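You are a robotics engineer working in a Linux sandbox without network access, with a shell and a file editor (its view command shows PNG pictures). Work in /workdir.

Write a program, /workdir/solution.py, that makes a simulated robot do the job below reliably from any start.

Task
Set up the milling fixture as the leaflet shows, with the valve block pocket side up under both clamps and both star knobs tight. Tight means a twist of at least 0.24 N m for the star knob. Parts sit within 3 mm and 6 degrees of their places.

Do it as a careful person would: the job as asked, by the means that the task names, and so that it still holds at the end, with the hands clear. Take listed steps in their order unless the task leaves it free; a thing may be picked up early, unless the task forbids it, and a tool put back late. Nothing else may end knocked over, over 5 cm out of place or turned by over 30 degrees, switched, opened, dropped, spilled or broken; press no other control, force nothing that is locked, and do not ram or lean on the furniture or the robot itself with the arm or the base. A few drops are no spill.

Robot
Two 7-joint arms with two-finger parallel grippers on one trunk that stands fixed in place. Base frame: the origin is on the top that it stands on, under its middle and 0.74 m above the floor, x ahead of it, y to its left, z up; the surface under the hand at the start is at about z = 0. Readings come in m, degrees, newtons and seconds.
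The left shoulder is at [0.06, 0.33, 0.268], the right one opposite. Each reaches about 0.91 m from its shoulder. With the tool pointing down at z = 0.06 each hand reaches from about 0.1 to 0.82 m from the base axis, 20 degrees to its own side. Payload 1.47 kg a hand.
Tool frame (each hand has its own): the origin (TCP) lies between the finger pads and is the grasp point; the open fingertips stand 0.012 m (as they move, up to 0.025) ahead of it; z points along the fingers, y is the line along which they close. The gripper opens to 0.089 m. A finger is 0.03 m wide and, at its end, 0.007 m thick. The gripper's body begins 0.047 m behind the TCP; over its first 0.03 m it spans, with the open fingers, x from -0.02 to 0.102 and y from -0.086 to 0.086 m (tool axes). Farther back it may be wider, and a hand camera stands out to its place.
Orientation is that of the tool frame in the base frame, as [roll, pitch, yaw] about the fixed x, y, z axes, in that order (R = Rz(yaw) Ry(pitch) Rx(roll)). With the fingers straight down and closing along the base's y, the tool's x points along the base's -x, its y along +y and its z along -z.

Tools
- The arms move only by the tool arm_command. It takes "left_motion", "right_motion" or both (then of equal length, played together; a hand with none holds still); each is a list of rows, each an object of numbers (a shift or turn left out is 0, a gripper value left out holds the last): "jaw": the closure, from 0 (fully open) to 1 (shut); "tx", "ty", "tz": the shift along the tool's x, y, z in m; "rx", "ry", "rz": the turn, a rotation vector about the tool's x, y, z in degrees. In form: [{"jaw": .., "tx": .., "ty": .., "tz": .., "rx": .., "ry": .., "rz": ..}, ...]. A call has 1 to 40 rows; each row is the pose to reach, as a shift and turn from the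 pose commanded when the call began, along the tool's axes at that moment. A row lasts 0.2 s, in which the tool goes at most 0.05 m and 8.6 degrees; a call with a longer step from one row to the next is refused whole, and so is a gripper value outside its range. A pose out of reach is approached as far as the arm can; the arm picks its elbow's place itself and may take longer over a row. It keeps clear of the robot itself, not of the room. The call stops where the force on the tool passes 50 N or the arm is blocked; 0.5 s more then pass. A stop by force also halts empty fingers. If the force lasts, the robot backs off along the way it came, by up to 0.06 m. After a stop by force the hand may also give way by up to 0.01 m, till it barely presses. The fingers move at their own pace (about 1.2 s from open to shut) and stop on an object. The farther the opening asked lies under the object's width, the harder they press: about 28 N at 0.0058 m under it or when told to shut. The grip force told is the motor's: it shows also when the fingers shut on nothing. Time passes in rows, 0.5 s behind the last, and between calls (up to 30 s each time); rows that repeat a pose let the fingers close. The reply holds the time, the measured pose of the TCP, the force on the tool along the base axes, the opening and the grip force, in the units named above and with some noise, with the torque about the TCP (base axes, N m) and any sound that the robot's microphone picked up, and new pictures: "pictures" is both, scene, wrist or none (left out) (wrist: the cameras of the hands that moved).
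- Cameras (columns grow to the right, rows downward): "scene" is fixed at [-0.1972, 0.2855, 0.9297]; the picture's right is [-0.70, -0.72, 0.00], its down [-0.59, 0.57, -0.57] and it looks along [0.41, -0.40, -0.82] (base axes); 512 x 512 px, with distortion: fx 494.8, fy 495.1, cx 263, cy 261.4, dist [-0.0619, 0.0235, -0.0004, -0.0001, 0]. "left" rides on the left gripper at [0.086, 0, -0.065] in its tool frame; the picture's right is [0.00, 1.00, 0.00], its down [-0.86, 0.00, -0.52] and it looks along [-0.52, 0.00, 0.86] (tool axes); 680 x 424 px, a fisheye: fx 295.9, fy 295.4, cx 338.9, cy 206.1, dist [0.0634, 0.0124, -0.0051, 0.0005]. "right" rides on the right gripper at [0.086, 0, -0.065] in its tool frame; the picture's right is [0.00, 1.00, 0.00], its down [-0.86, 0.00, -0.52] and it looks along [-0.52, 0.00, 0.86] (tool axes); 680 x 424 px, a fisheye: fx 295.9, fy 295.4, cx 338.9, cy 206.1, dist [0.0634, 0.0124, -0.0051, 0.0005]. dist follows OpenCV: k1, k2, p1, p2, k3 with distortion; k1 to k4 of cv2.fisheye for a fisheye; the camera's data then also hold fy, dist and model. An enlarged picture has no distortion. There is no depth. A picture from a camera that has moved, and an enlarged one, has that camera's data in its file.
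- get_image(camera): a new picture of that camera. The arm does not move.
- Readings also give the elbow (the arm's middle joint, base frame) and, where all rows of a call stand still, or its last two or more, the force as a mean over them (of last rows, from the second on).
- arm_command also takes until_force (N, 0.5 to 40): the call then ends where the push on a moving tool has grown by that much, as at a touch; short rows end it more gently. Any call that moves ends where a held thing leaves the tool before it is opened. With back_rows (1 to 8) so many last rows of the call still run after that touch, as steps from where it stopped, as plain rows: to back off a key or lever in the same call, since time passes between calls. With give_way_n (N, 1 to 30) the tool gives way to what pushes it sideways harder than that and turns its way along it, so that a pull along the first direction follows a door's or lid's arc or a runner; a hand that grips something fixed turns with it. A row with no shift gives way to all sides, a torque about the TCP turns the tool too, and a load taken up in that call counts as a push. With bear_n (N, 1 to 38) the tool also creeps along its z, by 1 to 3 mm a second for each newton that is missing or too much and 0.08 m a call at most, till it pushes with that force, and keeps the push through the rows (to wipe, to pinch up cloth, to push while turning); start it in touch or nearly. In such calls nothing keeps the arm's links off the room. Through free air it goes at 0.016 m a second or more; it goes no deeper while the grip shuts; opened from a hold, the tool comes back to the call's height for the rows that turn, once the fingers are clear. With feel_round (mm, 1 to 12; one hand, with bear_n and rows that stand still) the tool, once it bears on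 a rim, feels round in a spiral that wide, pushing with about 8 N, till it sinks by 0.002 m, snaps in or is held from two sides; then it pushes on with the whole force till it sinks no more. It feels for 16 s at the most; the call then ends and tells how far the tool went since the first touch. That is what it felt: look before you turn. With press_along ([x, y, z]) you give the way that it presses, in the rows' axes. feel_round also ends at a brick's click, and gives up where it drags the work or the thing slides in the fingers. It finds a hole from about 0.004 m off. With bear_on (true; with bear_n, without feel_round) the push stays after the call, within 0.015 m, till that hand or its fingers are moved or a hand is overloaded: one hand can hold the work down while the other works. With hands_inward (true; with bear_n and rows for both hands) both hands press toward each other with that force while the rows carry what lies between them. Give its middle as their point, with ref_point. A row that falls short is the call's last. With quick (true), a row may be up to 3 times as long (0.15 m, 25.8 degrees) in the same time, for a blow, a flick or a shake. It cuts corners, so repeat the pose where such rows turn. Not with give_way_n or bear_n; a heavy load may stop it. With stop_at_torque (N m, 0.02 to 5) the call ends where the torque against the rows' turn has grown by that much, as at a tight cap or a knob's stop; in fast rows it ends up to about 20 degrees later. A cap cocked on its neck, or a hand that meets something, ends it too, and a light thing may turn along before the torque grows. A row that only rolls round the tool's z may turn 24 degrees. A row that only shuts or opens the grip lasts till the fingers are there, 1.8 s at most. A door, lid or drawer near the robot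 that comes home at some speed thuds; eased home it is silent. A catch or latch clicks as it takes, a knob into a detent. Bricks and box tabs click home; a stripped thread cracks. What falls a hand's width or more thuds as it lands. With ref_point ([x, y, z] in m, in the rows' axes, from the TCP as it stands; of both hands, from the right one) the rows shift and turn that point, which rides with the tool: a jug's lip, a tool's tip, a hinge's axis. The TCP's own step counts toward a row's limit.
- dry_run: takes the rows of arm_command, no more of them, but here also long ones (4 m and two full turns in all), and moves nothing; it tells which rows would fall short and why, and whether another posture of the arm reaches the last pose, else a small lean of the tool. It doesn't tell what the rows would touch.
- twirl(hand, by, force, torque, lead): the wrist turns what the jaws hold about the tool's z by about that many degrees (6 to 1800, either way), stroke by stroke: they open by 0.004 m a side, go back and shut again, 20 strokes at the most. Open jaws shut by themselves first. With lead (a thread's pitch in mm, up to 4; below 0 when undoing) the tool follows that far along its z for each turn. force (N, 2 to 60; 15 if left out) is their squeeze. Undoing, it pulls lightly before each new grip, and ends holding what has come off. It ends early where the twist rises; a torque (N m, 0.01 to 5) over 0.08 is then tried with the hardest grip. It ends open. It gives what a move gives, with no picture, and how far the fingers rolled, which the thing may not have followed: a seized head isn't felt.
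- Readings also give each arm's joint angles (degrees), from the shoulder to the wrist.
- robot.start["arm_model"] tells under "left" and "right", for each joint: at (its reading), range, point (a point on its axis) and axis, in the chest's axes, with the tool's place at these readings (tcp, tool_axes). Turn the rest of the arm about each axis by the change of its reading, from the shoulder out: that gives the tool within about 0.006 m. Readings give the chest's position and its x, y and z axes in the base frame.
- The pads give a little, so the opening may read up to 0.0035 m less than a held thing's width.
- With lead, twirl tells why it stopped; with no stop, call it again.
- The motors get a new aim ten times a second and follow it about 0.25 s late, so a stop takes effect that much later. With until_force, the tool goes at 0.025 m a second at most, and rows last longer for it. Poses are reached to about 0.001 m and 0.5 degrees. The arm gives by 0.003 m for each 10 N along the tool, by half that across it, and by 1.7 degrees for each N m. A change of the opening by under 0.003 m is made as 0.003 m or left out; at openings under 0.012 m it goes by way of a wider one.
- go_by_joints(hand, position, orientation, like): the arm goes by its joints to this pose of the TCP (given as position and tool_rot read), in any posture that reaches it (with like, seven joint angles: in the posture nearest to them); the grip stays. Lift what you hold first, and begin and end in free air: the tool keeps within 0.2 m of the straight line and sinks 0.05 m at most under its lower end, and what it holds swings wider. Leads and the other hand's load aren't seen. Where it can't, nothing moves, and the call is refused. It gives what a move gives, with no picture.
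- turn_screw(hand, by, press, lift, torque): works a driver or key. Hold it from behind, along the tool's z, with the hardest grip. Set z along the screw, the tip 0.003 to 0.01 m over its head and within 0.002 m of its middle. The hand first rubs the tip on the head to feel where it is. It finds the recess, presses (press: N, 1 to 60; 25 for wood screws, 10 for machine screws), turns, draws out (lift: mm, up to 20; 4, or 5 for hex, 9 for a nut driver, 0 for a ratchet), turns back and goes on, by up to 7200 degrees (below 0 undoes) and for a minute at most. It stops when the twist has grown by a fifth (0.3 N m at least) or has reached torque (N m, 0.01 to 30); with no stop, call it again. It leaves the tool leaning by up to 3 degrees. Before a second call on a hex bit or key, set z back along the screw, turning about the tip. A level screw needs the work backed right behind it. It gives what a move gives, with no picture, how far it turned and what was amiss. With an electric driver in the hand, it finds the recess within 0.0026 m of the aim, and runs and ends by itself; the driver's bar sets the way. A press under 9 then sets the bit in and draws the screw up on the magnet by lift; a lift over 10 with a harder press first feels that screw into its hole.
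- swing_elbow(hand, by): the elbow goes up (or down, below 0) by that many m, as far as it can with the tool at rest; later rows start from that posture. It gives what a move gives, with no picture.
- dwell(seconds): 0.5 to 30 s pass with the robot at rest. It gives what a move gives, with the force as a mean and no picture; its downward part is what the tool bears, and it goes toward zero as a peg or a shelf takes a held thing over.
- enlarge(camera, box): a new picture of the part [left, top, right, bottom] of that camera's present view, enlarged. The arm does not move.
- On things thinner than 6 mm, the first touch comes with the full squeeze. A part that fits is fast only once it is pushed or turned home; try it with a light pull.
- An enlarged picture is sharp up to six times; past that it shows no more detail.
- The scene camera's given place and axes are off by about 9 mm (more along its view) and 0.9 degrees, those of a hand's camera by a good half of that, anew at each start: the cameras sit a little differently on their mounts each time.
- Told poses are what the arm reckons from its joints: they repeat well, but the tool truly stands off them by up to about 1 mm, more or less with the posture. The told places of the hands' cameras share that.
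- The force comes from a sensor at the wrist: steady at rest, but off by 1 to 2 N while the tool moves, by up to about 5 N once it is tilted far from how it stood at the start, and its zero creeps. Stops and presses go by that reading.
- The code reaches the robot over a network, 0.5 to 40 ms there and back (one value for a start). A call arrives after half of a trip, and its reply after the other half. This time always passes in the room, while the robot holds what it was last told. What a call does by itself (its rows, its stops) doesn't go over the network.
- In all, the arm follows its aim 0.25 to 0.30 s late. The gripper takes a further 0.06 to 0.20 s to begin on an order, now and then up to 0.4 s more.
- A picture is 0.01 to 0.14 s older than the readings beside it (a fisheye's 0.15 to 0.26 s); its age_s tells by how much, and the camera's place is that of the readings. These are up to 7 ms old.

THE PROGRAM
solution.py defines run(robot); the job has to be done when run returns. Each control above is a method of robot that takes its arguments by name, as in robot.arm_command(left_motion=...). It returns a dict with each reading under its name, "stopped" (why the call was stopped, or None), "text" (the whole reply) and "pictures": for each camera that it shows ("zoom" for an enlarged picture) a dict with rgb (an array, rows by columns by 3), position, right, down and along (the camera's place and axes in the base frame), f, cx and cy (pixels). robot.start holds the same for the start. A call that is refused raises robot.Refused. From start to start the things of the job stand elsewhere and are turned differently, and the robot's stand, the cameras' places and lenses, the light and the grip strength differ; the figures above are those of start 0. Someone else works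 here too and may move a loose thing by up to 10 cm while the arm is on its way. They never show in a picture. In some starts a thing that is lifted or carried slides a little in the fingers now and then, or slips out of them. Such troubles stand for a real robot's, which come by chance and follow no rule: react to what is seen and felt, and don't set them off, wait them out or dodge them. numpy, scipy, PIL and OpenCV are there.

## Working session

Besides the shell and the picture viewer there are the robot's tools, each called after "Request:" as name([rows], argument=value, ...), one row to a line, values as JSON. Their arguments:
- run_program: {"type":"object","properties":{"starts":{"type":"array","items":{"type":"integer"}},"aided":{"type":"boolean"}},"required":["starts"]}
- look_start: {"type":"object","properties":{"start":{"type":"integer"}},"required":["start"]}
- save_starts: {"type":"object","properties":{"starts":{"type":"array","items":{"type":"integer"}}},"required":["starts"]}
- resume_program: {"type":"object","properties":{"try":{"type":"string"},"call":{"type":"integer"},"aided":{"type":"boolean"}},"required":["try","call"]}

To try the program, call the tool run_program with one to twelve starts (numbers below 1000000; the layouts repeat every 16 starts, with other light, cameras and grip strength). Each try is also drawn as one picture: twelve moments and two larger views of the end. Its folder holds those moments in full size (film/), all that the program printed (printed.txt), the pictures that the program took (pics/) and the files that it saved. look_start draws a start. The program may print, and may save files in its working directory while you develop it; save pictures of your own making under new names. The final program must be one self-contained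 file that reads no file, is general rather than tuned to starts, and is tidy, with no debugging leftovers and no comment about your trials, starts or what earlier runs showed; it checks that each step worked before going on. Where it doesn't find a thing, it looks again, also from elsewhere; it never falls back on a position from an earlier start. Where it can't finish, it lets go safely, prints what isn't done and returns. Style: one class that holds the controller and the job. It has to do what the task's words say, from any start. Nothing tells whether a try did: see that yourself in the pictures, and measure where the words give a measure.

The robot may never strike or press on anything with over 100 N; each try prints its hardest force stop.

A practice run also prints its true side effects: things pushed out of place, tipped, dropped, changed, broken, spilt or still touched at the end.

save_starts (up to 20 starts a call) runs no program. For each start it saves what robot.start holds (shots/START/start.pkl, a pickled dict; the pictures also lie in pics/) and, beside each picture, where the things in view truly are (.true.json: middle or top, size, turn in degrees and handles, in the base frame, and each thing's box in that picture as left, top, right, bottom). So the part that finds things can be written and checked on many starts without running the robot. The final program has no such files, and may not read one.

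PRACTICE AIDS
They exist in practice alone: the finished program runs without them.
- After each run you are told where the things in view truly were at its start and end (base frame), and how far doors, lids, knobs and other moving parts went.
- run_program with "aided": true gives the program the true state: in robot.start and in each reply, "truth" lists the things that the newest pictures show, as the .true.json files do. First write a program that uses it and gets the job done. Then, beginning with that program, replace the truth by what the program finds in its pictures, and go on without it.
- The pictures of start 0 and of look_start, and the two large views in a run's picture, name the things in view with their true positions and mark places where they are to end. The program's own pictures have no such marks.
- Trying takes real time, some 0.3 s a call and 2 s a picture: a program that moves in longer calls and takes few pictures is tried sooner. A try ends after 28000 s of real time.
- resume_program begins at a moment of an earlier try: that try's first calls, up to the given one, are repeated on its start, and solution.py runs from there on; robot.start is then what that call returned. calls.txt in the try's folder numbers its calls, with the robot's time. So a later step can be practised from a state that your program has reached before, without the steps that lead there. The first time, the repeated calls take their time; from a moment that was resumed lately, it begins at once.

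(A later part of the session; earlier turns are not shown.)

```bash
cd /workdir && cat src/20_motion.py src/50_plan.py
```

```text
    # ------------------------------------------------------------------------------------ arm model

    def chain(self, hand, angles):
        """Tool poses, joint points and joint axes for a batch of joint angles."""
        model = self.arms[hand]
        frames = np.tile(self.chest, (len(angles), 1, 1))
        points, axes = [], []
        for k, (point, axis) in enumerate(zip(np.array(model["point"]), unit(np.array(model["axis"])))):
            points.append(frames[:, :3, :3] @ point + frames[:, :3, 3])
            axes.append(frames[:, :3, :3] @ axis)
            step = np.tile(np.eye(4), (len(angles), 1, 1))
            step[:, :3, :3] = Rotation.from_rotvec(np.radians(angles[:, k] - model["at"][k])[:, None] * axis).as_matrix()
            step[:, :3, 3] = point - step[:, :3, :3] @ point
            frames = frames @ step
        tool = pose(model["tcp"])
        tool[:3, :3] = np.array(model["tool_axes"]).T
        return frames @ tool, np.stack(points, 1), np.stack(axes, 1)

    def joint_signs(self, hand):
        """Which way the first and the last joint turn a downward tool about the vertical."""
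        axes = self.chain(hand, np.array([[0.0, 0, 0, 100, 0, 80, 0]]))[2][0]
        return np.sign(axes[0, 2]), np.sign(axes[6, 2])

    def postures(self, hand, tools):
        """Elbow-up joint angles for tool poses, and how awkward each is (infinite if out of reach)."""
        tools = np.asarray(tools)
        first, last = self.joint_signs(hand)
        azimuth = heading((tools[:, :3, 3] - 0.2 * tools[:, :3, 2] - self.bases[hand]).T)
        yaw = np.degrees(np.arctan2(tools[:, 0, 1], -tools[:, 1, 1]))
        angles = np.tile([0.0, -10, 0, 115, 0, 75, 0], (len(tools), 1))
        angles[:, 0], angles[:, 6] = first * azimuth, last * wrap(yaw - azimuth)
        free = [0, 1, 3, 4, 5, 6]
        for _ in range(25):
            frames, points, axes = self.chain(hand, angles)
            turn = Rotation.from_matrix(tools[:, :3, :3] @ frames[:, :3, :3].transpose(0, 2, 1)).as_rotvec()
            error = np.c_[tools[:, :3, 3] - frames[:, :3, 3], 0.2 * turn]
            slope = np.concatenate([np.cross(axes, frames[:, None, :3, 3] - points), 0.2 * axes], 2)[:, free]
            step = np.linalg.solve(slope @ slope.transpose(0, 2, 1) + 2e-4 * np.eye(6), slope @ error[..., None])[..., 0]
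            angles[:, free] += np.degrees(step / np.maximum(1, np.abs(step).max(1, keepdims=True) / 0.35))
        angles[:, 6] = wrap(angles[:, 6])
        outside = np.maximum(EASY_JOINTS[0] - angles, angles - EASY_JOINTS[1]).clip(0)
        share = outside / np.where(angles < EASY_JOINTS[0], EASY_JOINTS[0] - SAFE_JOINTS[0], SAFE_JOINTS[1] - EASY_JOINTS[1])
        cost = 3 * (share ** 2).sum(1) + (np.abs(angles[:, [4, 6]]) / 180).sum(1) * 0.3
        cost[(share.max(1) > 1) | (norm(error) > 2 * MM)] = np.inf
        return angles, cost

    # ------------------------------------------------------------------------------------ clearance

    def things(self):
        """Everything known to stand about, without what a hand holds."""
        held = self.held.part if self.held else None
        return [thing for thing in self.guards + [self.plate, self.holder, self.leaflet] + self.parts
                if thing is not None and thing is not held]

    def hand_points(self, gap):
        """Points on the fingers, and on the rest of the hand, in the tool frame."""
        key = round(gap, 3)
        if key not in self.hand_clouds:
            boxes = finger_boxes(key)
            self.hand_clouds[key] = (np.concatenate([box_points(b, 6) for b in boxes[:4]]),
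                                     np.concatenate([box_points(b, 12) for b in boxes[4:]]
                                                    + [box_points(b, 20) for b in HAND_BOXES]))
        return self.hand_clouds[key]

    def room(self, hand, points, ignore=(), table=True):
        """For each set of points (n x m x 3), the least distance to the table, the wall and the things."""
        points = np.asarray(points)
        result = self.wall - points[..., 0].max(1)
        if table:
            result = np.minimum(result, points[..., 2].min(1))
        low, high = points.min(1), points.max(1)
        for thing in self.things() + [self.parked_arms[HANDS[hand == "left"]]]:
            if any(thing is other for other in ignore):
                continue
            hull = apply(thing.pose, thing.shape.hull)
            apart = norm(np.maximum(hull.min(0) - high, low - hull.max(0)).clip(0))
            near = apart < np.minimum(result, 0.06)
            if near.any():
                gaps = distance(thing.shape.solids, apply(inverse(thing.pose), points[near])).min(1)
                result[near] = np.minimum(result[near], gaps)
        return result

    def clearance(self, hand, tools, gap, ignore=(), table=True):
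        """The room round the fingers and round the rest of the hand at each tool pose."""
        tools = np.asarray(tools)
        return [self.room(hand, cloud @ tools[:, :3, :3].transpose(0, 2, 1) + tools[:, None, :3, 3], ignore, table or k == 1)
                for k, cloud in enumerate(self.hand_points(gap))]

    # --------------------------------------------------------------------------------------- motion

    def tool(self, hand):
        frame = pose(self.state[hand + "_position"])
        frame[:3, :3] = Rotation.from_euler("xyz", self.state[hand + "_tool_rot"], degrees=True).as_matrix()
        return frame

    def gap(self, hand):
        return self.state[hand + "_finger_gap"]

    def command(self, hand, rows, **options):
        """One arm command; tells why it stopped early, if it did."""
        self.state = self.robot.arm_command(**{hand + "_motion": rows}, **options)
        if self.state["stopped"] and "as much as was asked" not in self.state["stopped"]: log('    STOP', self.state["clock"], self.state["stopped"], self.tool(hand))  #dbg
        return self.state["stopped"]

    def set_gap(self, hand, gap):
        self.command(hand, [{"jaw": float(np.clip(1 - gap / FULL_GAP, 0, 1))}])

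    @staticmethod
    def rows(start, tools):
        steps = [untwist(inverse(start) @ tool) for tool in tools]
        return [dict(zip(("tx", "ty", "tz", "rx", "ry", "rz"), map(float, np.r_[s[:3], np.degrees(s[3:])]))) for s in steps]

    @staticmethod
    def spaced(tools, stride, turn=7.5):
        """Poses along a path, no farther apart than a stride or a turn."""
        tools = list(tools)
        steps = [untwist(inverse(a) @ b) for a, b in zip(tools, tools[1:])]
        marks = np.cumsum([0] + [max(norm(s[:3]) / stride, np.degrees(norm(s[3:])) / turn) + 1e-6 for s in steps])
        places = np.interp(np.linspace(0, marks[-1], int(np.ceil(marks[-1])) + 1)[1:], marks, np.arange(len(marks)))
        index = np.minimum(places.astype(int), len(steps) - 1)
        return [tools[k] @ twist(steps[k] * (place - k)) for k, place in zip(index, places)]

    def follow(self, hand, tools, stride=0.04, **options):
        """Moves along a path of tool poses; tells why it stopped early, if it did."""
        path = self.spaced([self.tool(hand)] + list(tools), stride)
        while path:
            start = self.tool(hand)
            path = self.spaced([start] + path, 1.15 * stride, 8.3) if len(path) > 1 else self.spaced([start] + path, stride)
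            turns = [np.degrees(norm(untwist(inverse(start) @ tool)[3:])) for tool in path[:38]]
            count = next((k for k, turn in enumerate(turns) if turn > 170), len(turns))
            stopped = self.command(hand, self.rows(start, path[:count]), **options)
            self.check_hold(hand)
            if stopped:
                return stopped
            if count < len(path) and not self.arrived(hand, path[count - 1], 0.02, 5):
                return "out of reach"
            path = path[count:]
        return None

    def arrived(self, hand, tool, shift=2 * MM, turn=1.0):
        error = untwist(inverse(self.tool(hand)) @ tool)
        return norm(error[:3]) < shift and np.degrees(norm(error[3:])) < turn

    def move(self, hand, tool, stride=0.04, exact=False):
        """A straight move through free air; true if the tool got there."""
        stopped = self.follow(hand, [tool], stride)
        if not stopped and not self.arrived(hand, tool, 0.4 * MM if exact else 2 * MM):
            stopped = self.follow(hand, [tool], stride)
        return not stopped and self.arrived(hand, tool)

    def route(self, hand, goal, tucked):
        """The lowest clear way to a goal: out to a first pose, by the joints to a second, and in.

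        A tucked way runs high up and near to the arm's base.
        """
        start, angles = self.tool(hand), np.array(self.state[hand + "_joint angles"])
        cloud = np.concatenate(self.hand_points(self.gap(hand)))
        if self.held and self.held.hand == hand:
            cloud = np.r_[cloud, apply(self.held.in_hand, self.held.part.shape.skin)]

        def placed(tools):
            tools = np.asarray(tools)
            return cloud @ tools[:, :3, :3].transpose(0, 2, 1) + tools[:, None, :3, 3]

        def drawn_back(tool, height, inward):
            rise = max(0, height - tool[2, 3])
            if inward is None:
                return backed(tool, rise / max(-tool[2, 2], 0.6))
            radial = (tool[:3, 3] - self.bases[hand]) * (1, 1, 0)
            return shifted(tool, UP * rise - unit(radial) * np.clip(norm(radial) - 0.35, 0, inward))

        heights = min(start[2, 3], goal[2, 3]) + np.array([0, 0.015, 0.03, 0.05, 0.08, 0.12, 0.17, 0.23, 0.3])
        ends = [(drawn_back(start, height, first), drawn_back(goal, height, second))
                for height in ((0.26, 0.32, 0.2) if tucked else heights)
                for first, second in ((0, 0), (None, 0), (0, None), (0.07, 0.07), (0.16, 0.16), (0.5, 0.5))[5 * tucked:]]
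        targets, costs = self.postures(hand, [tool for pair in ends for tool in pair])
        wanted = min(TRAVEL_ROOM, self.room(hand, placed([start, goal])).min() - 2 * MM)
        best = (min(wanted, 3 * MM) - 1e-4, None)
        for k, (first, second) in enumerate(ends):
            target = targets[2 * k + 1]
            if np.isinf(costs[2 * k + 1]) or (np.isinf(costs[2 * k]) and not np.allclose(first, start)):
                continue
            share = np.linspace(0, 1, 3 + int(np.abs(target - angles).max() / 4))[:, None]
            joints = angles + share * (target - angles)
            way = self.chain(hand, joints)[0]
            way[:, :3, 3] += (1 - share) * (first[:3, 3] - way[0, :3, 3]) + share * (second[:3, 3] - way[-1, :3, 3])
            way[-1] = second
            wide = np.abs(target - angles)[[0, 2]].max() > 22
            merit = min(wanted, self.room(hand, placed(self.spaced([start, *way, goal], 0.02, 10))).min())
            if norm(second[:3, 3] - first[:3, 3]) > 0.05:
                low = SWING_HEIGHT if wide and not self.held else CARRY_HEIGHT
                merit -= 5e-4 * max(0, low - placed(way)[..., 2].min())
            if merit > best[0]:
                best = (merit, Record(first=first, way=way, joints=joints, wide=wide))
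            if merit >= wanted:
                break
        return best[1]

    def legs(self, route):
        """Stops on a route's way, between which it bows out and sags so little that the joints may turn evenly."""
        places, begin = route.way[:, :3, 3], 0
        for end in range(2, len(places)):
            stretch = places[begin:end + 1]
            bow = norm(np.cross(stretch - stretch[0], unit(stretch[-1] - stretch[0]))).max()
            if bow > (0.035 if self.held else 0.07) or stretch[[0, -1], 2].min() - stretch[:, 2].min() > 0.015:
                begin = end - 1
                yield begin
        yield len(places) - 1

    def by_joints(self, hand, tool, angles):
        turn = Rotation.from_matrix(tool[:3, :3]).as_euler("xyz", degrees=True)
        try:
            self.state = self.robot.go_by_joints(hand=hand, position=tool[:3, 3].tolist(), orientation=turn.tolist(),
                                                 like=angles.tolist())
        except self.robot.Refused as e:  #dbg
            log('    REFUSED', e, hand, self.tool(hand), tool, self.state[hand + '_joint angles'], angles.round())  #dbg
            return False  #dbg
        except self.robot.Refused:
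            return False
        if self.state["stopped"]: log('    STOP J', self.state["clock"], self.state["stopped"], self.tool(hand))  #dbg
        self.check_hold(hand)
        return self.arrived(hand, tool, 0.01, 3)

    def swing(self, hand, goal):
        """Takes a hand to a pose in free air; true if it got there."""
        stride, setbacks = 0.025 if self.held else 0.04, 0
        for _ in range(7):
            route = self.route(hand, goal, setbacks > 0) or self.route(hand, goal, setbacks == 0)
            if route is None:
                log('    NO ROUTE', hand, self.tool(hand), goal)  #dbg
                return False
            if not route.wide:
                self.follow(hand, [route.first, *route.way[1:], goal], stride)
            elif not self.arrived(hand, route.first, 0.008, 3):
                if self.move(hand, route.first, stride):
                    continue
                log('    NOT OUT', hand, self.tool(hand), route.first)  #dbg
            else:
                all(self.by_joints(hand, route.way[leg], route.joints[leg]) for leg in self.legs(route))
            if self.arrived(hand, route.way[-1], 0.01, 3) and not self.arrived(hand, goal):
                self.follow(hand, [goal], stride)
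            if self.arrived(hand, goal, 3 * MM, 2):
                return True
            setbacks += 1
            log('    NOT THERE', hand, self.tool(hand), goal, self.state[hand + "_joint angles"], self.state["text"].split("chest axes")[-1][60:300])  #dbg
            if setbacks > 1 and (setbacks > 2 or self.arrived(hand, goal, 0.03, 10)):
                break
        return False

    def travel(self, hand, goal):
        """Like swing, with the other arm parked first."""
        if not self.park(HANDS[hand == "left"]):
            return False
        self.parked.discard(hand)
        return self.swing(hand, goal)

    def park(self, hand):
        """Swings an arm out to its own side; true if it is there."""
        azimuth = PARK_AZIMUTH * np.sign(self.bases[hand][1])
        place = self.bases[hand] + apply(pose(yaw=azimuth), (0.38, 0, 0.34))
        for limit in (110, 110, 0):
            if hand in self.parked:
                break
            wrist = np.clip(self.joint_signs(hand)[1] * self.state[hand + "_joint angles"][6], -limit, limit)
            if self.swing(hand, tool_pose(place, azimuth + wrist)):
                self.parked.add(hand)
            else:
                self.move(hand, shifted(backed(self.tool(hand), 0.04), UP * 0.04))
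        return hand in self.parked

    # ------------------------------------------------------------------------------- grasp planning

    @staticmethod
    def alike(kind, frame):
        """The poses in which a part looks the same; one that lies gets those with its y level."""
        axis, flips = frame[:3, 2], [np.eye(4)]
        if "pin" in kind or kind == "washer":
            flips.append(pose(2 * SHAPES[kind].middle, tilt=180))
        if PERIODS.get(kind) == 360:
            return [frame]
        if abs(axis[2]) > 0.95:
            frames = [frame @ pose(yaw=yaw) for yaw in range(0, 360, PERIODS.get(kind, 10))]
        else:
            level = pose(frame[:3, 3], heading(axis), np.degrees(np.arccos(axis[2])))
            frames = [level, level @ pose(yaw=180)]
        return [one @ flip for flip in flips for one in frames]

    def styles(self, part, grip, lean, source, target, floors):
        """Ways for the pads to sit on a part at one lean, cheapest first: in-hand poses with their costs.

        `floors` are the heights that the fingers have to stay above at the source and at the target.
        """
        tip = fingertip(grip.width)
        centre = apply(inverse(grip.frame), part.shape.middle)
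        turn = tool_pose((0, 0, 0), 0, lean)
        touch = (grip.touch - grip.touch.mean(0)) @ turn[:3, :3]
        side, depth = (values.ravel() * MM for values in np.meshgrid(np.arange(-40, 41, 2.0), np.arange(-20, 36, 0.7)))
        u, w = touch[:, 0] + side[:, None], depth[:, None] - touch[:, 2]
        weights = ((np.minimum(PAD_HALF_WIDTH - np.abs(u), np.minimum(w, PAD_LENGTH - w)) / MM - 0.5) / 2.5).clip(0, 1)
        total = weights.sum(1) + 1e-9
        mean_u, mean_w = (weights * u).sum(1) / total, (weights * w).sum(1) / total
        length = np.sqrt(12 * (weights * ((u - mean_u[:, None]) ** 2 + (w - mean_w[:, None]) ** 2)).sum(1) / total)
        places = grip.touch.mean(0) - np.c_[side, 0 * side, tip - depth] @ turn[:3, :3].T
        arms = places + np.c_[mean_u, 0 * side, tip - mean_w] @ turn[:3, :3].T - centre
        costs = (grip.cost + 6 * MM / (length + 1e-6) + 3 / np.sqrt(total) + 0.4 * (mean_u / PAD_HALF_WIDTH) ** 2
                 + 0.1 * np.abs(side) / PAD_HALF_WIDTH)
        lows = []
        corners = np.array([(x, 0, z) for x in (-PAD_HALF_WIDTH, PAD_HALF_WIDTH) for z in (tip, tip - PAD_LENGTH)])
        for frame, floor in zip((source, target), floors):
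            frame = frame @ grip.frame
            lows.append(apply(frame, places[:, None] + corners @ turn[:3, :3].T)[..., 2].min(1) - floor)
            costs += 0.2 * (norm((arms @ frame[:3, :3].T)[:, :2]) / 0.012) ** 2
        costs[total < 2] = np.inf
        chosen = set()
        for lane in (side == 0, (side < -5 * MM) & (side > -13 * MM), (side > 5 * MM) & (side < 13 * MM), side < -13 * MM, side > 13 * MM):
            for first in FINGER_HEIGHTS:
                for second in FINGER_HEIGHTS:
                    allowed = np.where(lane & (lows[0] >= first) & (lows[1] >= second), costs, np.inf)
                    chosen |= {allowed.argmin()} if allowed.min() < 6 else set()
        return [Record(in_hand=inverse(grip.frame @ shifted(turn, places[k])), cost=costs[k], side=side[k],
                       contact=np.array([mean_u[k], 0, tip - mean_w[k]])) for k in chosen]

    def floor(self, part, frame):
        """The height that fingers have to stay above to reach a part at a pose."""
        place = apply(frame, part.shape.middle) * (1, 1, 0) + UP * 0.01
        tops = [top * MM for thing, top in ((self.plate, PLATE_TOP), (self.holder, HOLDER_TOP))
                if distance(thing.shape.solids[:1], apply(inverse(thing.pose), place)) < 0]
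        return max([apply(frame, part.shape.hull)[:, 2].min()] + tops)

    def awkwardness(self, hand, tools):
        """What it costs an arm to take tool poses: its posture, room for its wrist, and failures near them."""
        angles, costs = self.postures(hand, np.r_[tools, [shifted(backed(tool, 0.03), UP * 0.02) for tool in tools]])
        costs = costs.reshape(2, -1).max(0)
        joints = self.chain(hand, angles[:len(tools)])[1]
        links = np.concatenate([np.linspace(joints[:, a], joints[:, b], 5, axis=1) for a, b in ((3, 4), (4, 6))], 1)
        costs[self.room(hand, links, [self.guards[1 + HANDS.index(hand)]]) < 0.055] = np.inf
        for side, tool in self.failures:
            if side == hand:
                turned = np.degrees(np.arccos(((np.einsum("nij,ij->n", tools[:, :3, :3], tool[:3, :3]) - 1) / 2).clip(-1, 1)))
                costs += 3 * np.exp(-(turned / 35) ** 2) * (norm(tools[:, :3, 3] - tool[:3, 3]) < 0.03)
        return costs

    def best_pose(self, hand, part, tools, costs, width, lift, limit):
        """The cheapest of some tool poses at which the hand has room, also lifted and drawn back; or None."""
        order = [k for k in np.argsort(costs) if costs[k] < limit]
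        width += 6 * MM + 5 * MM * (part.kind == "knob")
        best = None
        for batch in (order[:5], order[5:]):
            if not batch or (best and best.cost < costs[batch[0]] + 0.1):
                continue
            near = tools[batch]
            fingers, body = (cloud @ near[:, :3, :3].transpose(0, 2, 1) + near[:, None, :3, 3] for cloud in self.hand_points(width))
            fine = self.room(hand, fingers + UP * 0.5 * MM, [part]) > 0
            if not fine.any():
                continue
            batch, near, fingers, body = np.array(batch)[fine], near[fine], fingers[fine], body[fine]
            back = -near[:, None, :3, 2]
            beside = self.room(hand, np.concatenate([fingers + UP * 4 * MM, fingers + UP * lift, fingers + 0.04 * back], 1), [part], table=False)
            around = self.room(hand, np.concatenate([body, body + UP * lift, body + 0.06 * back], 1), [part])
            totals = costs[batch] + 1.2 * np.exp(-beside / (2 * MM)) + 1.5 * np.exp(-around / (10 * MM))
            totals[(beside < 0) | (around < 4 * MM)] = np.inf
            k = totals.argmin()
            if totals[k] < limit and (best is None or totals[k] < best.cost):
                best = Record(tool=near[k], cost=totals[k], index=batch[k],
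                              opening=min(FULL_GAP, width + np.clip(2 * beside[k] - 3 * MM, 0, 6 * MM)))
        return best

    def plan(self, part, goal, limit):
        """The best way to take a part from where it rests to a goal, or None."""
        sources = np.array(self.alike(part.kind, part.pose))
        floors = self.floor(part, part.pose), self.floor(part, goal.frames[0])
        lift = PULL_OUT if part.stowed else 0.012
        options = []
        for grip in GRIPS[part.kind]:
            for lean in (0,) if goal.upright else range(-180, 180, 5):
                ends = []
                for frames, extra, way in ((sources, np.zeros(len(sources)), lift), (goal.frames, goal.costs, goal.lift)):
                    tools = frames @ grip.frame @ tool_pose(grip.touch.mean(0), 0, lean)
                    leans = np.degrees(np.arctan2(tools[:, 2, 0], -tools[:, 2, 2]))
                    kept = (np.abs(tools[:, 2, 1]) < 0.25) & (leans > -41) & (leans < 71)
                    ends.append(Record(frames=frames[kept], tools=tools[kept], leans=leans[kept], extra=extra[kept], lift=way, costs={}))
                if not all(len(end.frames) for end in ends):
                    continue
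                least = [np.abs(end.leans).argmin() for end in ends]
                slant = [end.leans[k] for end, k in zip(ends, least)]
                if abs(slant[0] - slant[1]) < 20 and lean % 10:
                    continue
                base = sum(0.45 * (value / 35) ** 2 + 0.005 * abs(value) for value in slant)
                for style in self.styles(part, grip, lean, *(end.frames[k] for end, k in zip(ends, least)), floors):
                    if not (goal.upright and style.side):
                        options.append((base + style.cost, grip, style, ends))
        best = None
        for cost, grip, style, ends in sorted(options, key=lambda option: option[0]):
            if cost > limit:
                break
            if distance(part.shape.solids, apply(inverse(style.in_hand), self.hand_points(grip.width)[1])).min() < 2 * MM:
                continue
            for hand in HANDS:
                total, found = cost + 0.25 * (hand in self.parked), []
                for end in ends:
                    if hand not in end.costs:
                        end.costs[hand] = self.awkwardness(hand, end.tools) + end.extra
                if total + sum(end.costs[hand].min() for end in ends) > limit:
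                    continue
                for end in ends:
                    choice = self.best_pose(hand, part, end.frames @ inverse(style.in_hand), end.costs[hand], grip.width,
                                            end.lift, limit - total)
                    if choice is None:
                        break
                    found.append(choice)
                    total += choice.cost
                else:
                    limit = total - 0.05
                    best = Record(hand=hand, cost=total, in_hand=style.in_hand, contact=style.contact, width=grip.width,
                                  tool=found[0].tool, opening=found[0].opening, lift=lift, goal=goal)
                    best.place = found[1]  #dbg
        return best

    def plan_place(self, goal):
        """The best tool pose for setting the held part on one of a goal's poses, with that pose; or None."""
        held = self.held
        tools = goal.frames @ inverse(held.in_hand)
        kept = np.flatnonzero(tools[:, 2, 2] < -0.15)
        if len(kept) == 0:
            return None
        costs = self.awkwardness(held.hand, tools[kept]) + goal.costs[kept] + 1.5 * (1 + tools[kept, 2, 2])
        choice = self.best_pose(held.hand, held.part, tools[kept], costs, held.gap, goal.lift, 12.0)
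        if choice:
            choice.target = goal.frames[kept[choice.index]]
        return choice

    def seat_goal(self, seat):
        """The poses in which a part fills a seat."""
        frame, knob = self.plate.pose @ seat.pose, seat.kind == "knob"
        frames = [frame @ pose(yaw=yaw) for yaw in range(0, 360, 10)] if knob else self.alike(seat.kind, frame)
        return Record(frames=np.array(frames), costs=np.zeros(len(frames)), lift=seat.depth + HOVER, upright=knob, seat=seat)

    def bench_goal(self, part, seat, tilt):
        """Poses at a tilt on free spots of the bench, from which a seat is easy to reach."""
        spots = np.array([(x, y, 0.0) for x in np.arange(0.2, 0.53, 0.02) for y in np.arange(-0.66, 0.67, 0.02)])
        free = self.room("left", spots[:, None] + UP * 0.012, [part], table=False) - part.shape.reach
        place = (self.plate.pose @ seat.pose)[:3, 3]
        costs = 2 * np.exp(-free / 0.015) + 1.5 * norm(spots - middle(part)) + 0.7 * norm(spots - place) + 9 * (free < 0.012)
        reach = []
        for hand in HANDS:
            tools = [tool_pose(spot + UP * 0.03, heading(spot - self.bases[hand]), -10) for spot in [place, *spots]]
            ease = self.postures(hand, tools)[1].clip(0, 5)
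            reach.append(ease[0] + ease[1:] + 6 * np.abs(norm(spots - self.bases[hand]) - 0.43).clip(0.08))
        costs += np.min(reach, 0)
        chosen = []
        for k in np.argsort(costs):
            if len(chosen) < 8 and all(norm(spots[k] - spots[other]) > 0.09 for other in chosen):
                chosen.append(k)
        targets = [(frame, 0.6 * (costs[k] - costs[chosen[0]])) for k in chosen for yaw in range(0, 360, 20)
                   for frame in self.alike(part.kind, resting(part.kind, spots[k], yaw, tilt))[:2 if tilt == 90 else 1]]
        frames, costs = map(np.array, zip(*targets))
        return Record(frames=frames, costs=costs, lift=0.025, upright=False, seat=None)

    def plan_next(self, part, seat):
        """The next move of a part: into its seat if a good grasp allows, else to the bench, nearer to upright."""
        direct = self.plan(part, self.seat_goal(seat), 12.0)
        if direct and direct.cost < 6:
            return direct
        tilt = np.degrees(np.arccos(part.pose[2, 2].clip(-1, 1)))
        if "pin" in part.kind or part.kind == "washer":
            tilt = min(tilt, 180 - tilt)
        for rest in (90, 180) if tilt > 135 else (0, 90) if tilt > 30 else (0,):
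            relay = self.plan(part, self.bench_goal(part, seat, rest), (direct.cost - 2.5) / 1.5 if direct else 14.0)
            if relay:
                return relay
        return direct
```

```bash
cd /workdir && cat src/60_handle.py src/70_job.py src/99_run.py
```

```text
    # ------------------------------------------------------------------------------------- handling

    def check_hold(self, hand):
        """Raises Slipped, with the place, if the fingers have lost the part that they held."""
        held = self.held
        if held and held.hand == hand:
            if self.state["stopped"]:
                self.state = self.robot.dwell(seconds=0.5)
            if self.gap(hand) < held.gap - 4 * MM:
                self.held = None
                self.forget(held.part)
                place = apply(self.tool(hand) @ held.in_hand, held.part.shape.middle)
                self.set_gap(hand, self.gap(hand) + 6 * MM)
                self.rise(hand, 0.04)
                raise Slipped(place)

    def feel_to(self, hand, tool, force, stride):
        """Goes to a pose unless something pushes back first; tells how far from the pose the tool ended."""
        stopped = self.follow(hand, [tool], stride, until_force=force)  #dbg
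        log('    feel_to', (self.tool(hand)[:3, 3] - tool[:3, 3]) * 1000, stopped and stopped[:60], self.state[hand + "_wrist_force"])  #dbg
        return norm(self.tool(hand)[:3, 3] - tool[:3, 3])  #dbg
        self.follow(hand, [tool], stride, until_force=force)
        return norm(self.tool(hand)[:3, 3] - tool[:3, 3])

    def rise(self, hand, height):
        return self.move(hand, shifted(self.tool(hand), UP * height), 0.008)

    def stand_off(self, hand, tool, part, opening):
        """The pose, back along the fingers from a grasp, at which they are clear of the part and its neighbours."""
        tools = [backed(tool, way) for way in np.arange(0.025, 0.09, 0.005)]
        ahead = apply(inverse(tool) @ part.pose, part.shape.hull)[:, 2].min()
        clear = (self.clearance(hand, tools, opening)[0] > 0.012) & (np.arange(0.025, 0.09, 0.005) + ahead > fingertip(opening) + 0.012)
        return tools[clear.argmax() if clear.any() else 6]

    def close_up(self, hand, part, frame, margin, more=()):
        """An enlarged picture of a part at a pose, with a margin round it."""
        points = apply(frame, part.shape.hull)[:, None] + margin * np.r_[np.eye(3), -np.eye(3)]
        return self.photograph(hand, np.concatenate([points.reshape(-1, 3), *more]))

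    def pick(self, part, plan):
        """Takes a part as planned, after a last look from just before it; true if it is held."""
        hand = plan.hand
        self.set_gap(hand, plan.opening)
        above = self.stand_off(hand, plan.tool, part, plan.opening)
        if not self.travel(hand, above):
            self.failures.append((hand, plan.tool))
            return False
        view = self.close_up(hand, part, part.pose, 0.01)
        others = [self.plate, self.holder] + self.parts
        frame = self.pinpoint([view], part, part.pose, others, 7 * MM)
        match = self.match(view, part, frame, others)
        log('  hover', frame, (apply(frame, part.shape.middle) - middle(part)) * 1000, match)  #dbg
        snap('hover', self, view, part, frame)  #dbg
        again = any(norm(tool[:3, 3] - plan.tool[:3, 3]) < 0.04 for _, tool in self.failures)
        if match.score < (0.45 if again else 0.6):
            self.phantoms += [(part.kind, middle(part))] * again
            self.failures.append((hand, plan.tool))
            self.forget(part)
            return False
        tool, above = (frame @ inverse(part.pose) @ one for one in (plan.tool, above))
        part.pose = frame
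        self.move(hand, backed(above, -6 * MM), exact=True)
        if self.feel_to(hand, tool, 5, 5 * MM) < 2.5 * MM:
            self.move(hand, tool, exact=True)
            self.set_gap(hand, 0)
            log('  grip', self.gap(hand), plan.width, self.state[hand + "_grip_force"], self.state[hand + "_wrist_force"])  #dbg
            if abs(self.gap(hand) - plan.width) < 2.5 * MM:
                miss = (inverse(self.tool(hand)) @ tool)[:3, 3] * (1, 0, 1)
                self.held = Record(hand=hand, part=part, gap=self.gap(hand), in_hand=shifted(plan.in_hand, miss), contact=plan.contact)
                part.stowed = False
                self.rise(hand, plan.lift)
                return True
            self.set_gap(hand, plan.opening)
            self.phantoms += [(part.kind, middle(part))] * again
            self.forget(part)
        self.move(hand, above, 0.01)
        self.failures.append((hand, plan.tool))
        return False

    def measure_hold(self, view):
        """Finds how the held part truly sits between the pads; false if the picture doesn't tell."""
        held = self.held
        pivot = view.tool @ pose(held.contact)

        def moved(frame, values):
            return pivot @ twist(values) @ inverse(pivot) @ frame

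        def fitted(frame, shift, turn):
            spread = np.r_[np.array([shift, 0.6, shift]) * MM, np.radians([0.4, turn, 0.4])]
            frame = moved(frame, self.settle([view], held.part, lambda values: [moved(frame, values)], spread))
            return self.match(view, held.part, frame).score, frame

        start = view.tool @ held.in_hand
        score, frame = fitted(start, 0.9, 1.5)
        log('  in hand', untwist(inverse(pivot) @ frame @ inverse(start) @ pivot) * np.r_[[1000] * 3, [57.3] * 3], score)  #dbg
        if score < 0.65:
            turned = [moved(start, (0, 0, 0, 0, turn, 0)) for turn in np.radians(np.arange(-60, 61, 4))]
            found = self.sweep(view, held.part, turned, (UP, 0.15 * view.tool[:3, 1]), 0.012, step=0.7 * MM)
            other = max((fitted(rough, 1.5, 3) for _, rough in found[:4]), key=lambda entry: entry[0], default=(0, None))
            if other[0] > score + 0.08:
                score, frame = other
            log('  in hand again', untwist(inverse(pivot) @ frame @ inverse(start) @ pivot) * np.r_[[1000] * 3, [57.3] * 3], score)  #dbg
        snap('hold', self, view, held.part, frame)  #dbg
        if score > 0.35:
            held.in_hand = inverse(view.tool) @ frame
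        return score > 0.35

    def present(self, goal):
        """Brings the held part over the best pose of a goal and measures it there; gives the choice, or None."""
        held = self.held
        for _ in range(5):
            choice = self.plan_place(goal)
            log('  place', choice)  #dbg
            if choice is None:
                break
            if not self.travel(held.hand, shifted(choice.tool, UP * goal.lift)):
                self.failures.append((held.hand, choice.tool))
                continue
            mouth = choice.target @ pose(held.part.shape.middle)
            mouth = np.r_[mouth[:2, 3], apply(choice.target, held.part.shape.hull)[:, 2].min() + goal.lift - HOVER]
            choice.view = self.close_up(held.hand, held.part, self.tool(held.hand) @ held.in_hand, 0.008, [mouth + ring(0.014, 0)])
            before = held.in_hand
            self.measure_hold(choice.view)
            change = untwist(held.in_hand @ inverse(before))
            if norm(change[:3]) < 4 * MM and norm(change[3:]) < np.radians(5):
                return choice
        return None

    def release(self, opening, frame):
        """Lets go of the held part, which then rests at the given pose, and draws the hand clear of it."""
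        held, self.held = self.held, None
        held.part.pose = frame
        self.set_gap(held.hand, opening)
        self.move(held.hand, self.stand_off(held.hand, self.tool(held.hand), held.part, opening), 0.008)

    def put_down(self, goal):
        """Sets the held part on the bench; false if no pose of the goal can be reached."""
        choice = self.present(goal)
        if choice:
            hand, tool = self.held.hand, choice.target @ inverse(self.held.in_hand)
            self.move(hand, shifted(tool, UP * 8 * MM), 0.008, exact=True)
            self.feel_to(hand, shifted(tool, -UP * 4 * MM), 2.5, 1 * MM)
            self.release(choice.opening, choice.target)
        return choice is not None

    def in_seat(self, view, part, target, depth):
        """A part's pose in line with its seat as a view shows it, and how well that matches."""
        others = [self.plate] + self.parts
        frames = [shifted(target, UP * rise) @ pose(yaw=yaw) for rise in np.arange(-1 * MM, depth + 3 * MM, 0.7 * MM)
                  for yaw in (range(0, 60, 5) if part.kind == "knob" else (0,))]
        best = max(frames, key=lambda frame: self.match(view, part, frame, others).score)
        frame = self.refine([view], part, best, (0.4, 0.4, 1.5, 0.5, 0.5, 2), others)
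        match = self.match(view, part, frame, others)
        log('  seating', (apply(frame, part.shape.middle) - apply(target, part.shape.middle)) * 1000, match)  #dbg
        snap('seat', self, view, part, frame)  #dbg
        return Record(frame=frame, rise=frame[2, 3] - target[2, 3], score=match.score * min(1, match.share / 0.3))

    def seating(self, hand, part, target, depth):
        """How a part sits in its seat, from a new picture taken where the hand is."""
        view = self.close_up(hand, part, target, 0.008, [apply(target, part.shape.hull) + UP * depth])
        return self.in_seat(view, part, target, depth)

    def check_seat(self, seat):
        """Looks from two sides whether a stray part has got into a seat, wholly or part of the way; gives it or None."""
        part = self.thing(seat.kind, self.plate.pose @ seat.pose)
        points = np.concatenate([apply(part.pose, part.shape.hull) + shift for shift in (-0.008, 0.008, UP * seat.depth)])
        found, yaws = [], []
        for _ in range(2):
            view = self.look_from(self.unlike(self.viewpoints(middle(part), 0.2, 35), yaws), points)
            if view:
                yaws.append(yaw_and_lean(view.tool)[0])
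                found.append(self.in_seat(view, part, self.plates[view.hand] @ seat.pose, seat.depth))
        rises = [fit.rise for fit in found]
        if not found or np.mean([fit.score for fit in found]) < 0.6 or np.ptp(rises) > 2.5 * MM:
            return None
        part.pose, part.stowed = found[-1].frame, True
        part.seated = np.mean(rises) < SEAT_TOLERANCE and part.kind != "knob"
        self.parts.append(part)
        return part

    def twirl(self, hand, way):
        """Turns the knob between the jaws some turns in (1) or out (-1); true if the twist rose to the full torque."""
        self.state = self.robot.twirl(hand=hand, by=1800 * way, force=20, torque=KNOB_TORQUE * (1 if way > 0 else 2),
                                      lead=KNOB_PITCH * way)
        log('    twirl', self.state["clock"], self.tool(hand), self.gap(hand), self.state["text"].split("chest axes")[-1][50:].replace("\n", "|"))  #dbg
        return "rose to the torque" in (self.state["stopped"] or "")

    def screw_down(self, hand, part, target, seat):
        """Runs a knob that sits on its stud down till it is tight; false if it came off, or jammed and was undone."""
        held, self.held = self.held, None
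        for _ in range(8):
            tight = self.twirl(hand, 1)
            fit = self.seating(hand, part, target, seat.depth)
            if fit.score < 0.5:
                break
            part.pose = fit.frame
            if tight and fit.rise < 1.5 * MM:
                return True
            yaw = heading(fit.frame[:3, 0])
            yaw += 60 * round(wrap(yaw_and_lean(self.tool(hand))[0] - yaw) / 60)
            self.move(hand, tool_pose(fit.frame[:3, 3] + UP * held.in_hand[2, 3], yaw), 4 * MM, exact=True)
            if tight:
                self.twirl(hand, -1)
                if abs(self.gap(hand) - held.gap) < 3 * MM:
                    self.held = held
                    return False
        self.forget(part)
        return False

    def press_in(self, hand, part, target, seat):
        """Lets go of a part once it is seen or felt to be home; true if it then still sits there."""
        short = (self.tool(hand) @ self.held.in_hand @ pose(part.shape.middle))[2, 3] - apply(target, part.shape.middle)[2]
        fit = self.seating(hand, part, target, seat.depth)
        if (fit.rise if fit.score > 0.5 else abs(short)) > SEAT_TOLERANCE:
            return False
        self.release(self.held.opening, target)
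        fit = self.seating(hand, part, target, seat.depth)
        if fit.score > 0.5 and fit.rise < SEAT_TOLERANCE:
            return True
        self.forget(part)
        return False

    def insert(self, goal):
        """Lowers the held part into its seat and lets go; true if it is then seen to sit there."""
        hand, part, seat = self.held.hand, self.held.part, goal.seat
        for _ in range(3):
            choice = self.present(goal)
            if choice is None:
                break
            plate = self.refine([choice.view], self.plate, self.plates[hand], (1.2, 1.2, 0, 0, 0, 0), self.parts)
            log('  plate', (plate[:3, 3] - self.plates[hand][:3, 3]) * 1000, self.match(choice.view, self.plate, plate, self.parts))  #dbg
            target = plate @ inverse(self.plate.pose) @ choice.target
            tool = target @ inverse(self.held.in_hand)
            self.held.opening = choice.opening
            self.move(hand, shifted(tool, UP * (seat.depth + 4 * MM)), 0.01, exact=True)
            self.feel_to(hand, shifted(tool, -UP * 5 * MM), 10, 1.5 * MM)
            if self.tool(hand)[2, 3] - tool[2, 3] > 1.5 * MM:
                self.command(hand, [{}] * 3, bear_n=12, feel_round=4, press_along=(-self.tool(hand)[2, :3]).tolist())
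                log('    feel', (self.tool(hand)[:3, 3] - tool[:3, 3]) * 1000, self.state["text"].split("chest axes")[-1][50:].replace("\n", "|"))  #dbg
                self.check_hold(hand)
            part.seated = (self.screw_down if part.kind == "knob" else self.press_in)(hand, part, target, seat)
            self.rise(hand, max(0.01, tool[2, 3] + goal.lift - self.tool(hand)[2, 3]))
            if self.held is None:
                break
            self.failures.append((hand, tool))
        return part.seated

    # -------------------------------------------------------------------------------------- the job

    def next_move(self, seat):
        """The nearest loose part that suits a seat and can be grasped, with the plan for it."""
        place = (self.plate.pose @ seat.pose)[:3, 3]
        if not self.loose(seat.kind):
            raise Unfinished(f"no {seat.kind} was found")
        for part in sorted(self.loose(seat.kind), key=lambda part: norm(middle(part) - place)):
            plan = self.plan_next(part, seat)
            log(self.state["clock"], seat.kind, part.pose, plan and (plan.hand, 'direct' if plan.goal.seat else 'RELAY', plan.cost, plan.tool, plan.opening, plan.in_hand))  #dbg
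            if plan:
                return part, plan
        raise Unfinished(f"the {seat.kind} cannot be grasped where it lies")

    def set_aside(self, seat):
        """Puts the held part on the bench, in any way that it rests."""
        part = self.held.part
        if not any(self.put_down(self.bench_goal(part, seat, tilt)) for tilt in RESTS[part.kind]):
            raise Unfinished(f"the {part.kind} could not be put down")

    def fill(self, seat):
        """Brings a part of the right kind into a seat."""
        place = (self.plate.pose @ seat.pose)[:3, 3]
        for _ in range(14):
            part, plan = self.next_move(seat)
            focus = middle(part)
            try:
                if self.pick(part, plan):
                    if plan.goal.seat:
                        focus = place
                        if self.insert(plan.goal):
                            return
                    else:
                        self.put_down(plan.goal)
                    if self.held:
                        self.set_aside(seat)
            except Slipped as slip:
                focus = slip.args[0]
                log('  SLIPPED', self.state["clock"], focus)  #dbg
            if seat.kind in self.missing() and norm((focus - place)[:2]) < 0.02:
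                part = self.check_seat(seat)
                if part and part.seated:
                    return
            self.find_missing(focus, (0.09, 0.09))
        raise Unfinished(f"the {seat.kind} would not go into its seat")

    def find_missing(self, focus, spread):
        """Searches till no part is missing; a second time also where parts were taken for phantoms."""
        for _ in range(2):
            if self.missing():
                self.search(focus, np.array(spread))
            if self.missing():
                self.phantoms = []

    def withdraw(self):
        """Sets down what a hand still holds, and takes both hands clear of the work."""
        if self.held:
            hand = self.held.hand
            try:
                self.feel_to(hand, shifted(self.tool(hand), -UP * self.tool(hand)[2, 3]), 3, 5 * MM)
                self.release(min(FULL_GAP, self.held.gap + 0.012), self.tool(hand) @ self.held.in_hand)
            except Slipped:
                print("A part has slipped from the hand.")
        for hand in HANDS:
            self.park(hand)

    def run(self):
        seats = [Record(kind=kind, pose=pose(np.array(place) * MM, yaw), depth=depth * MM) for kind, place, yaw, depth in SEATS]
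        try:
            self.survey()
            self.find_missing(self.plate.pose[:3, 3], (0.2, 0.3))
            for part in self.parts: log('found', part.kind, part.pose, part.merit)  #dbg
            while seats:
                self.fill(seats[0])
                seats.pop(0)
            print("The fixture is set up and both knobs are tight.")
        except (Unfinished, self.robot.Refused) as reason:
            print(f"Not done: {reason}. Still to be fitted: {', '.join(seat.kind for seat in seats)}.")
        self.withdraw()


def run(robot):
    FixtureJob(robot).run()
```

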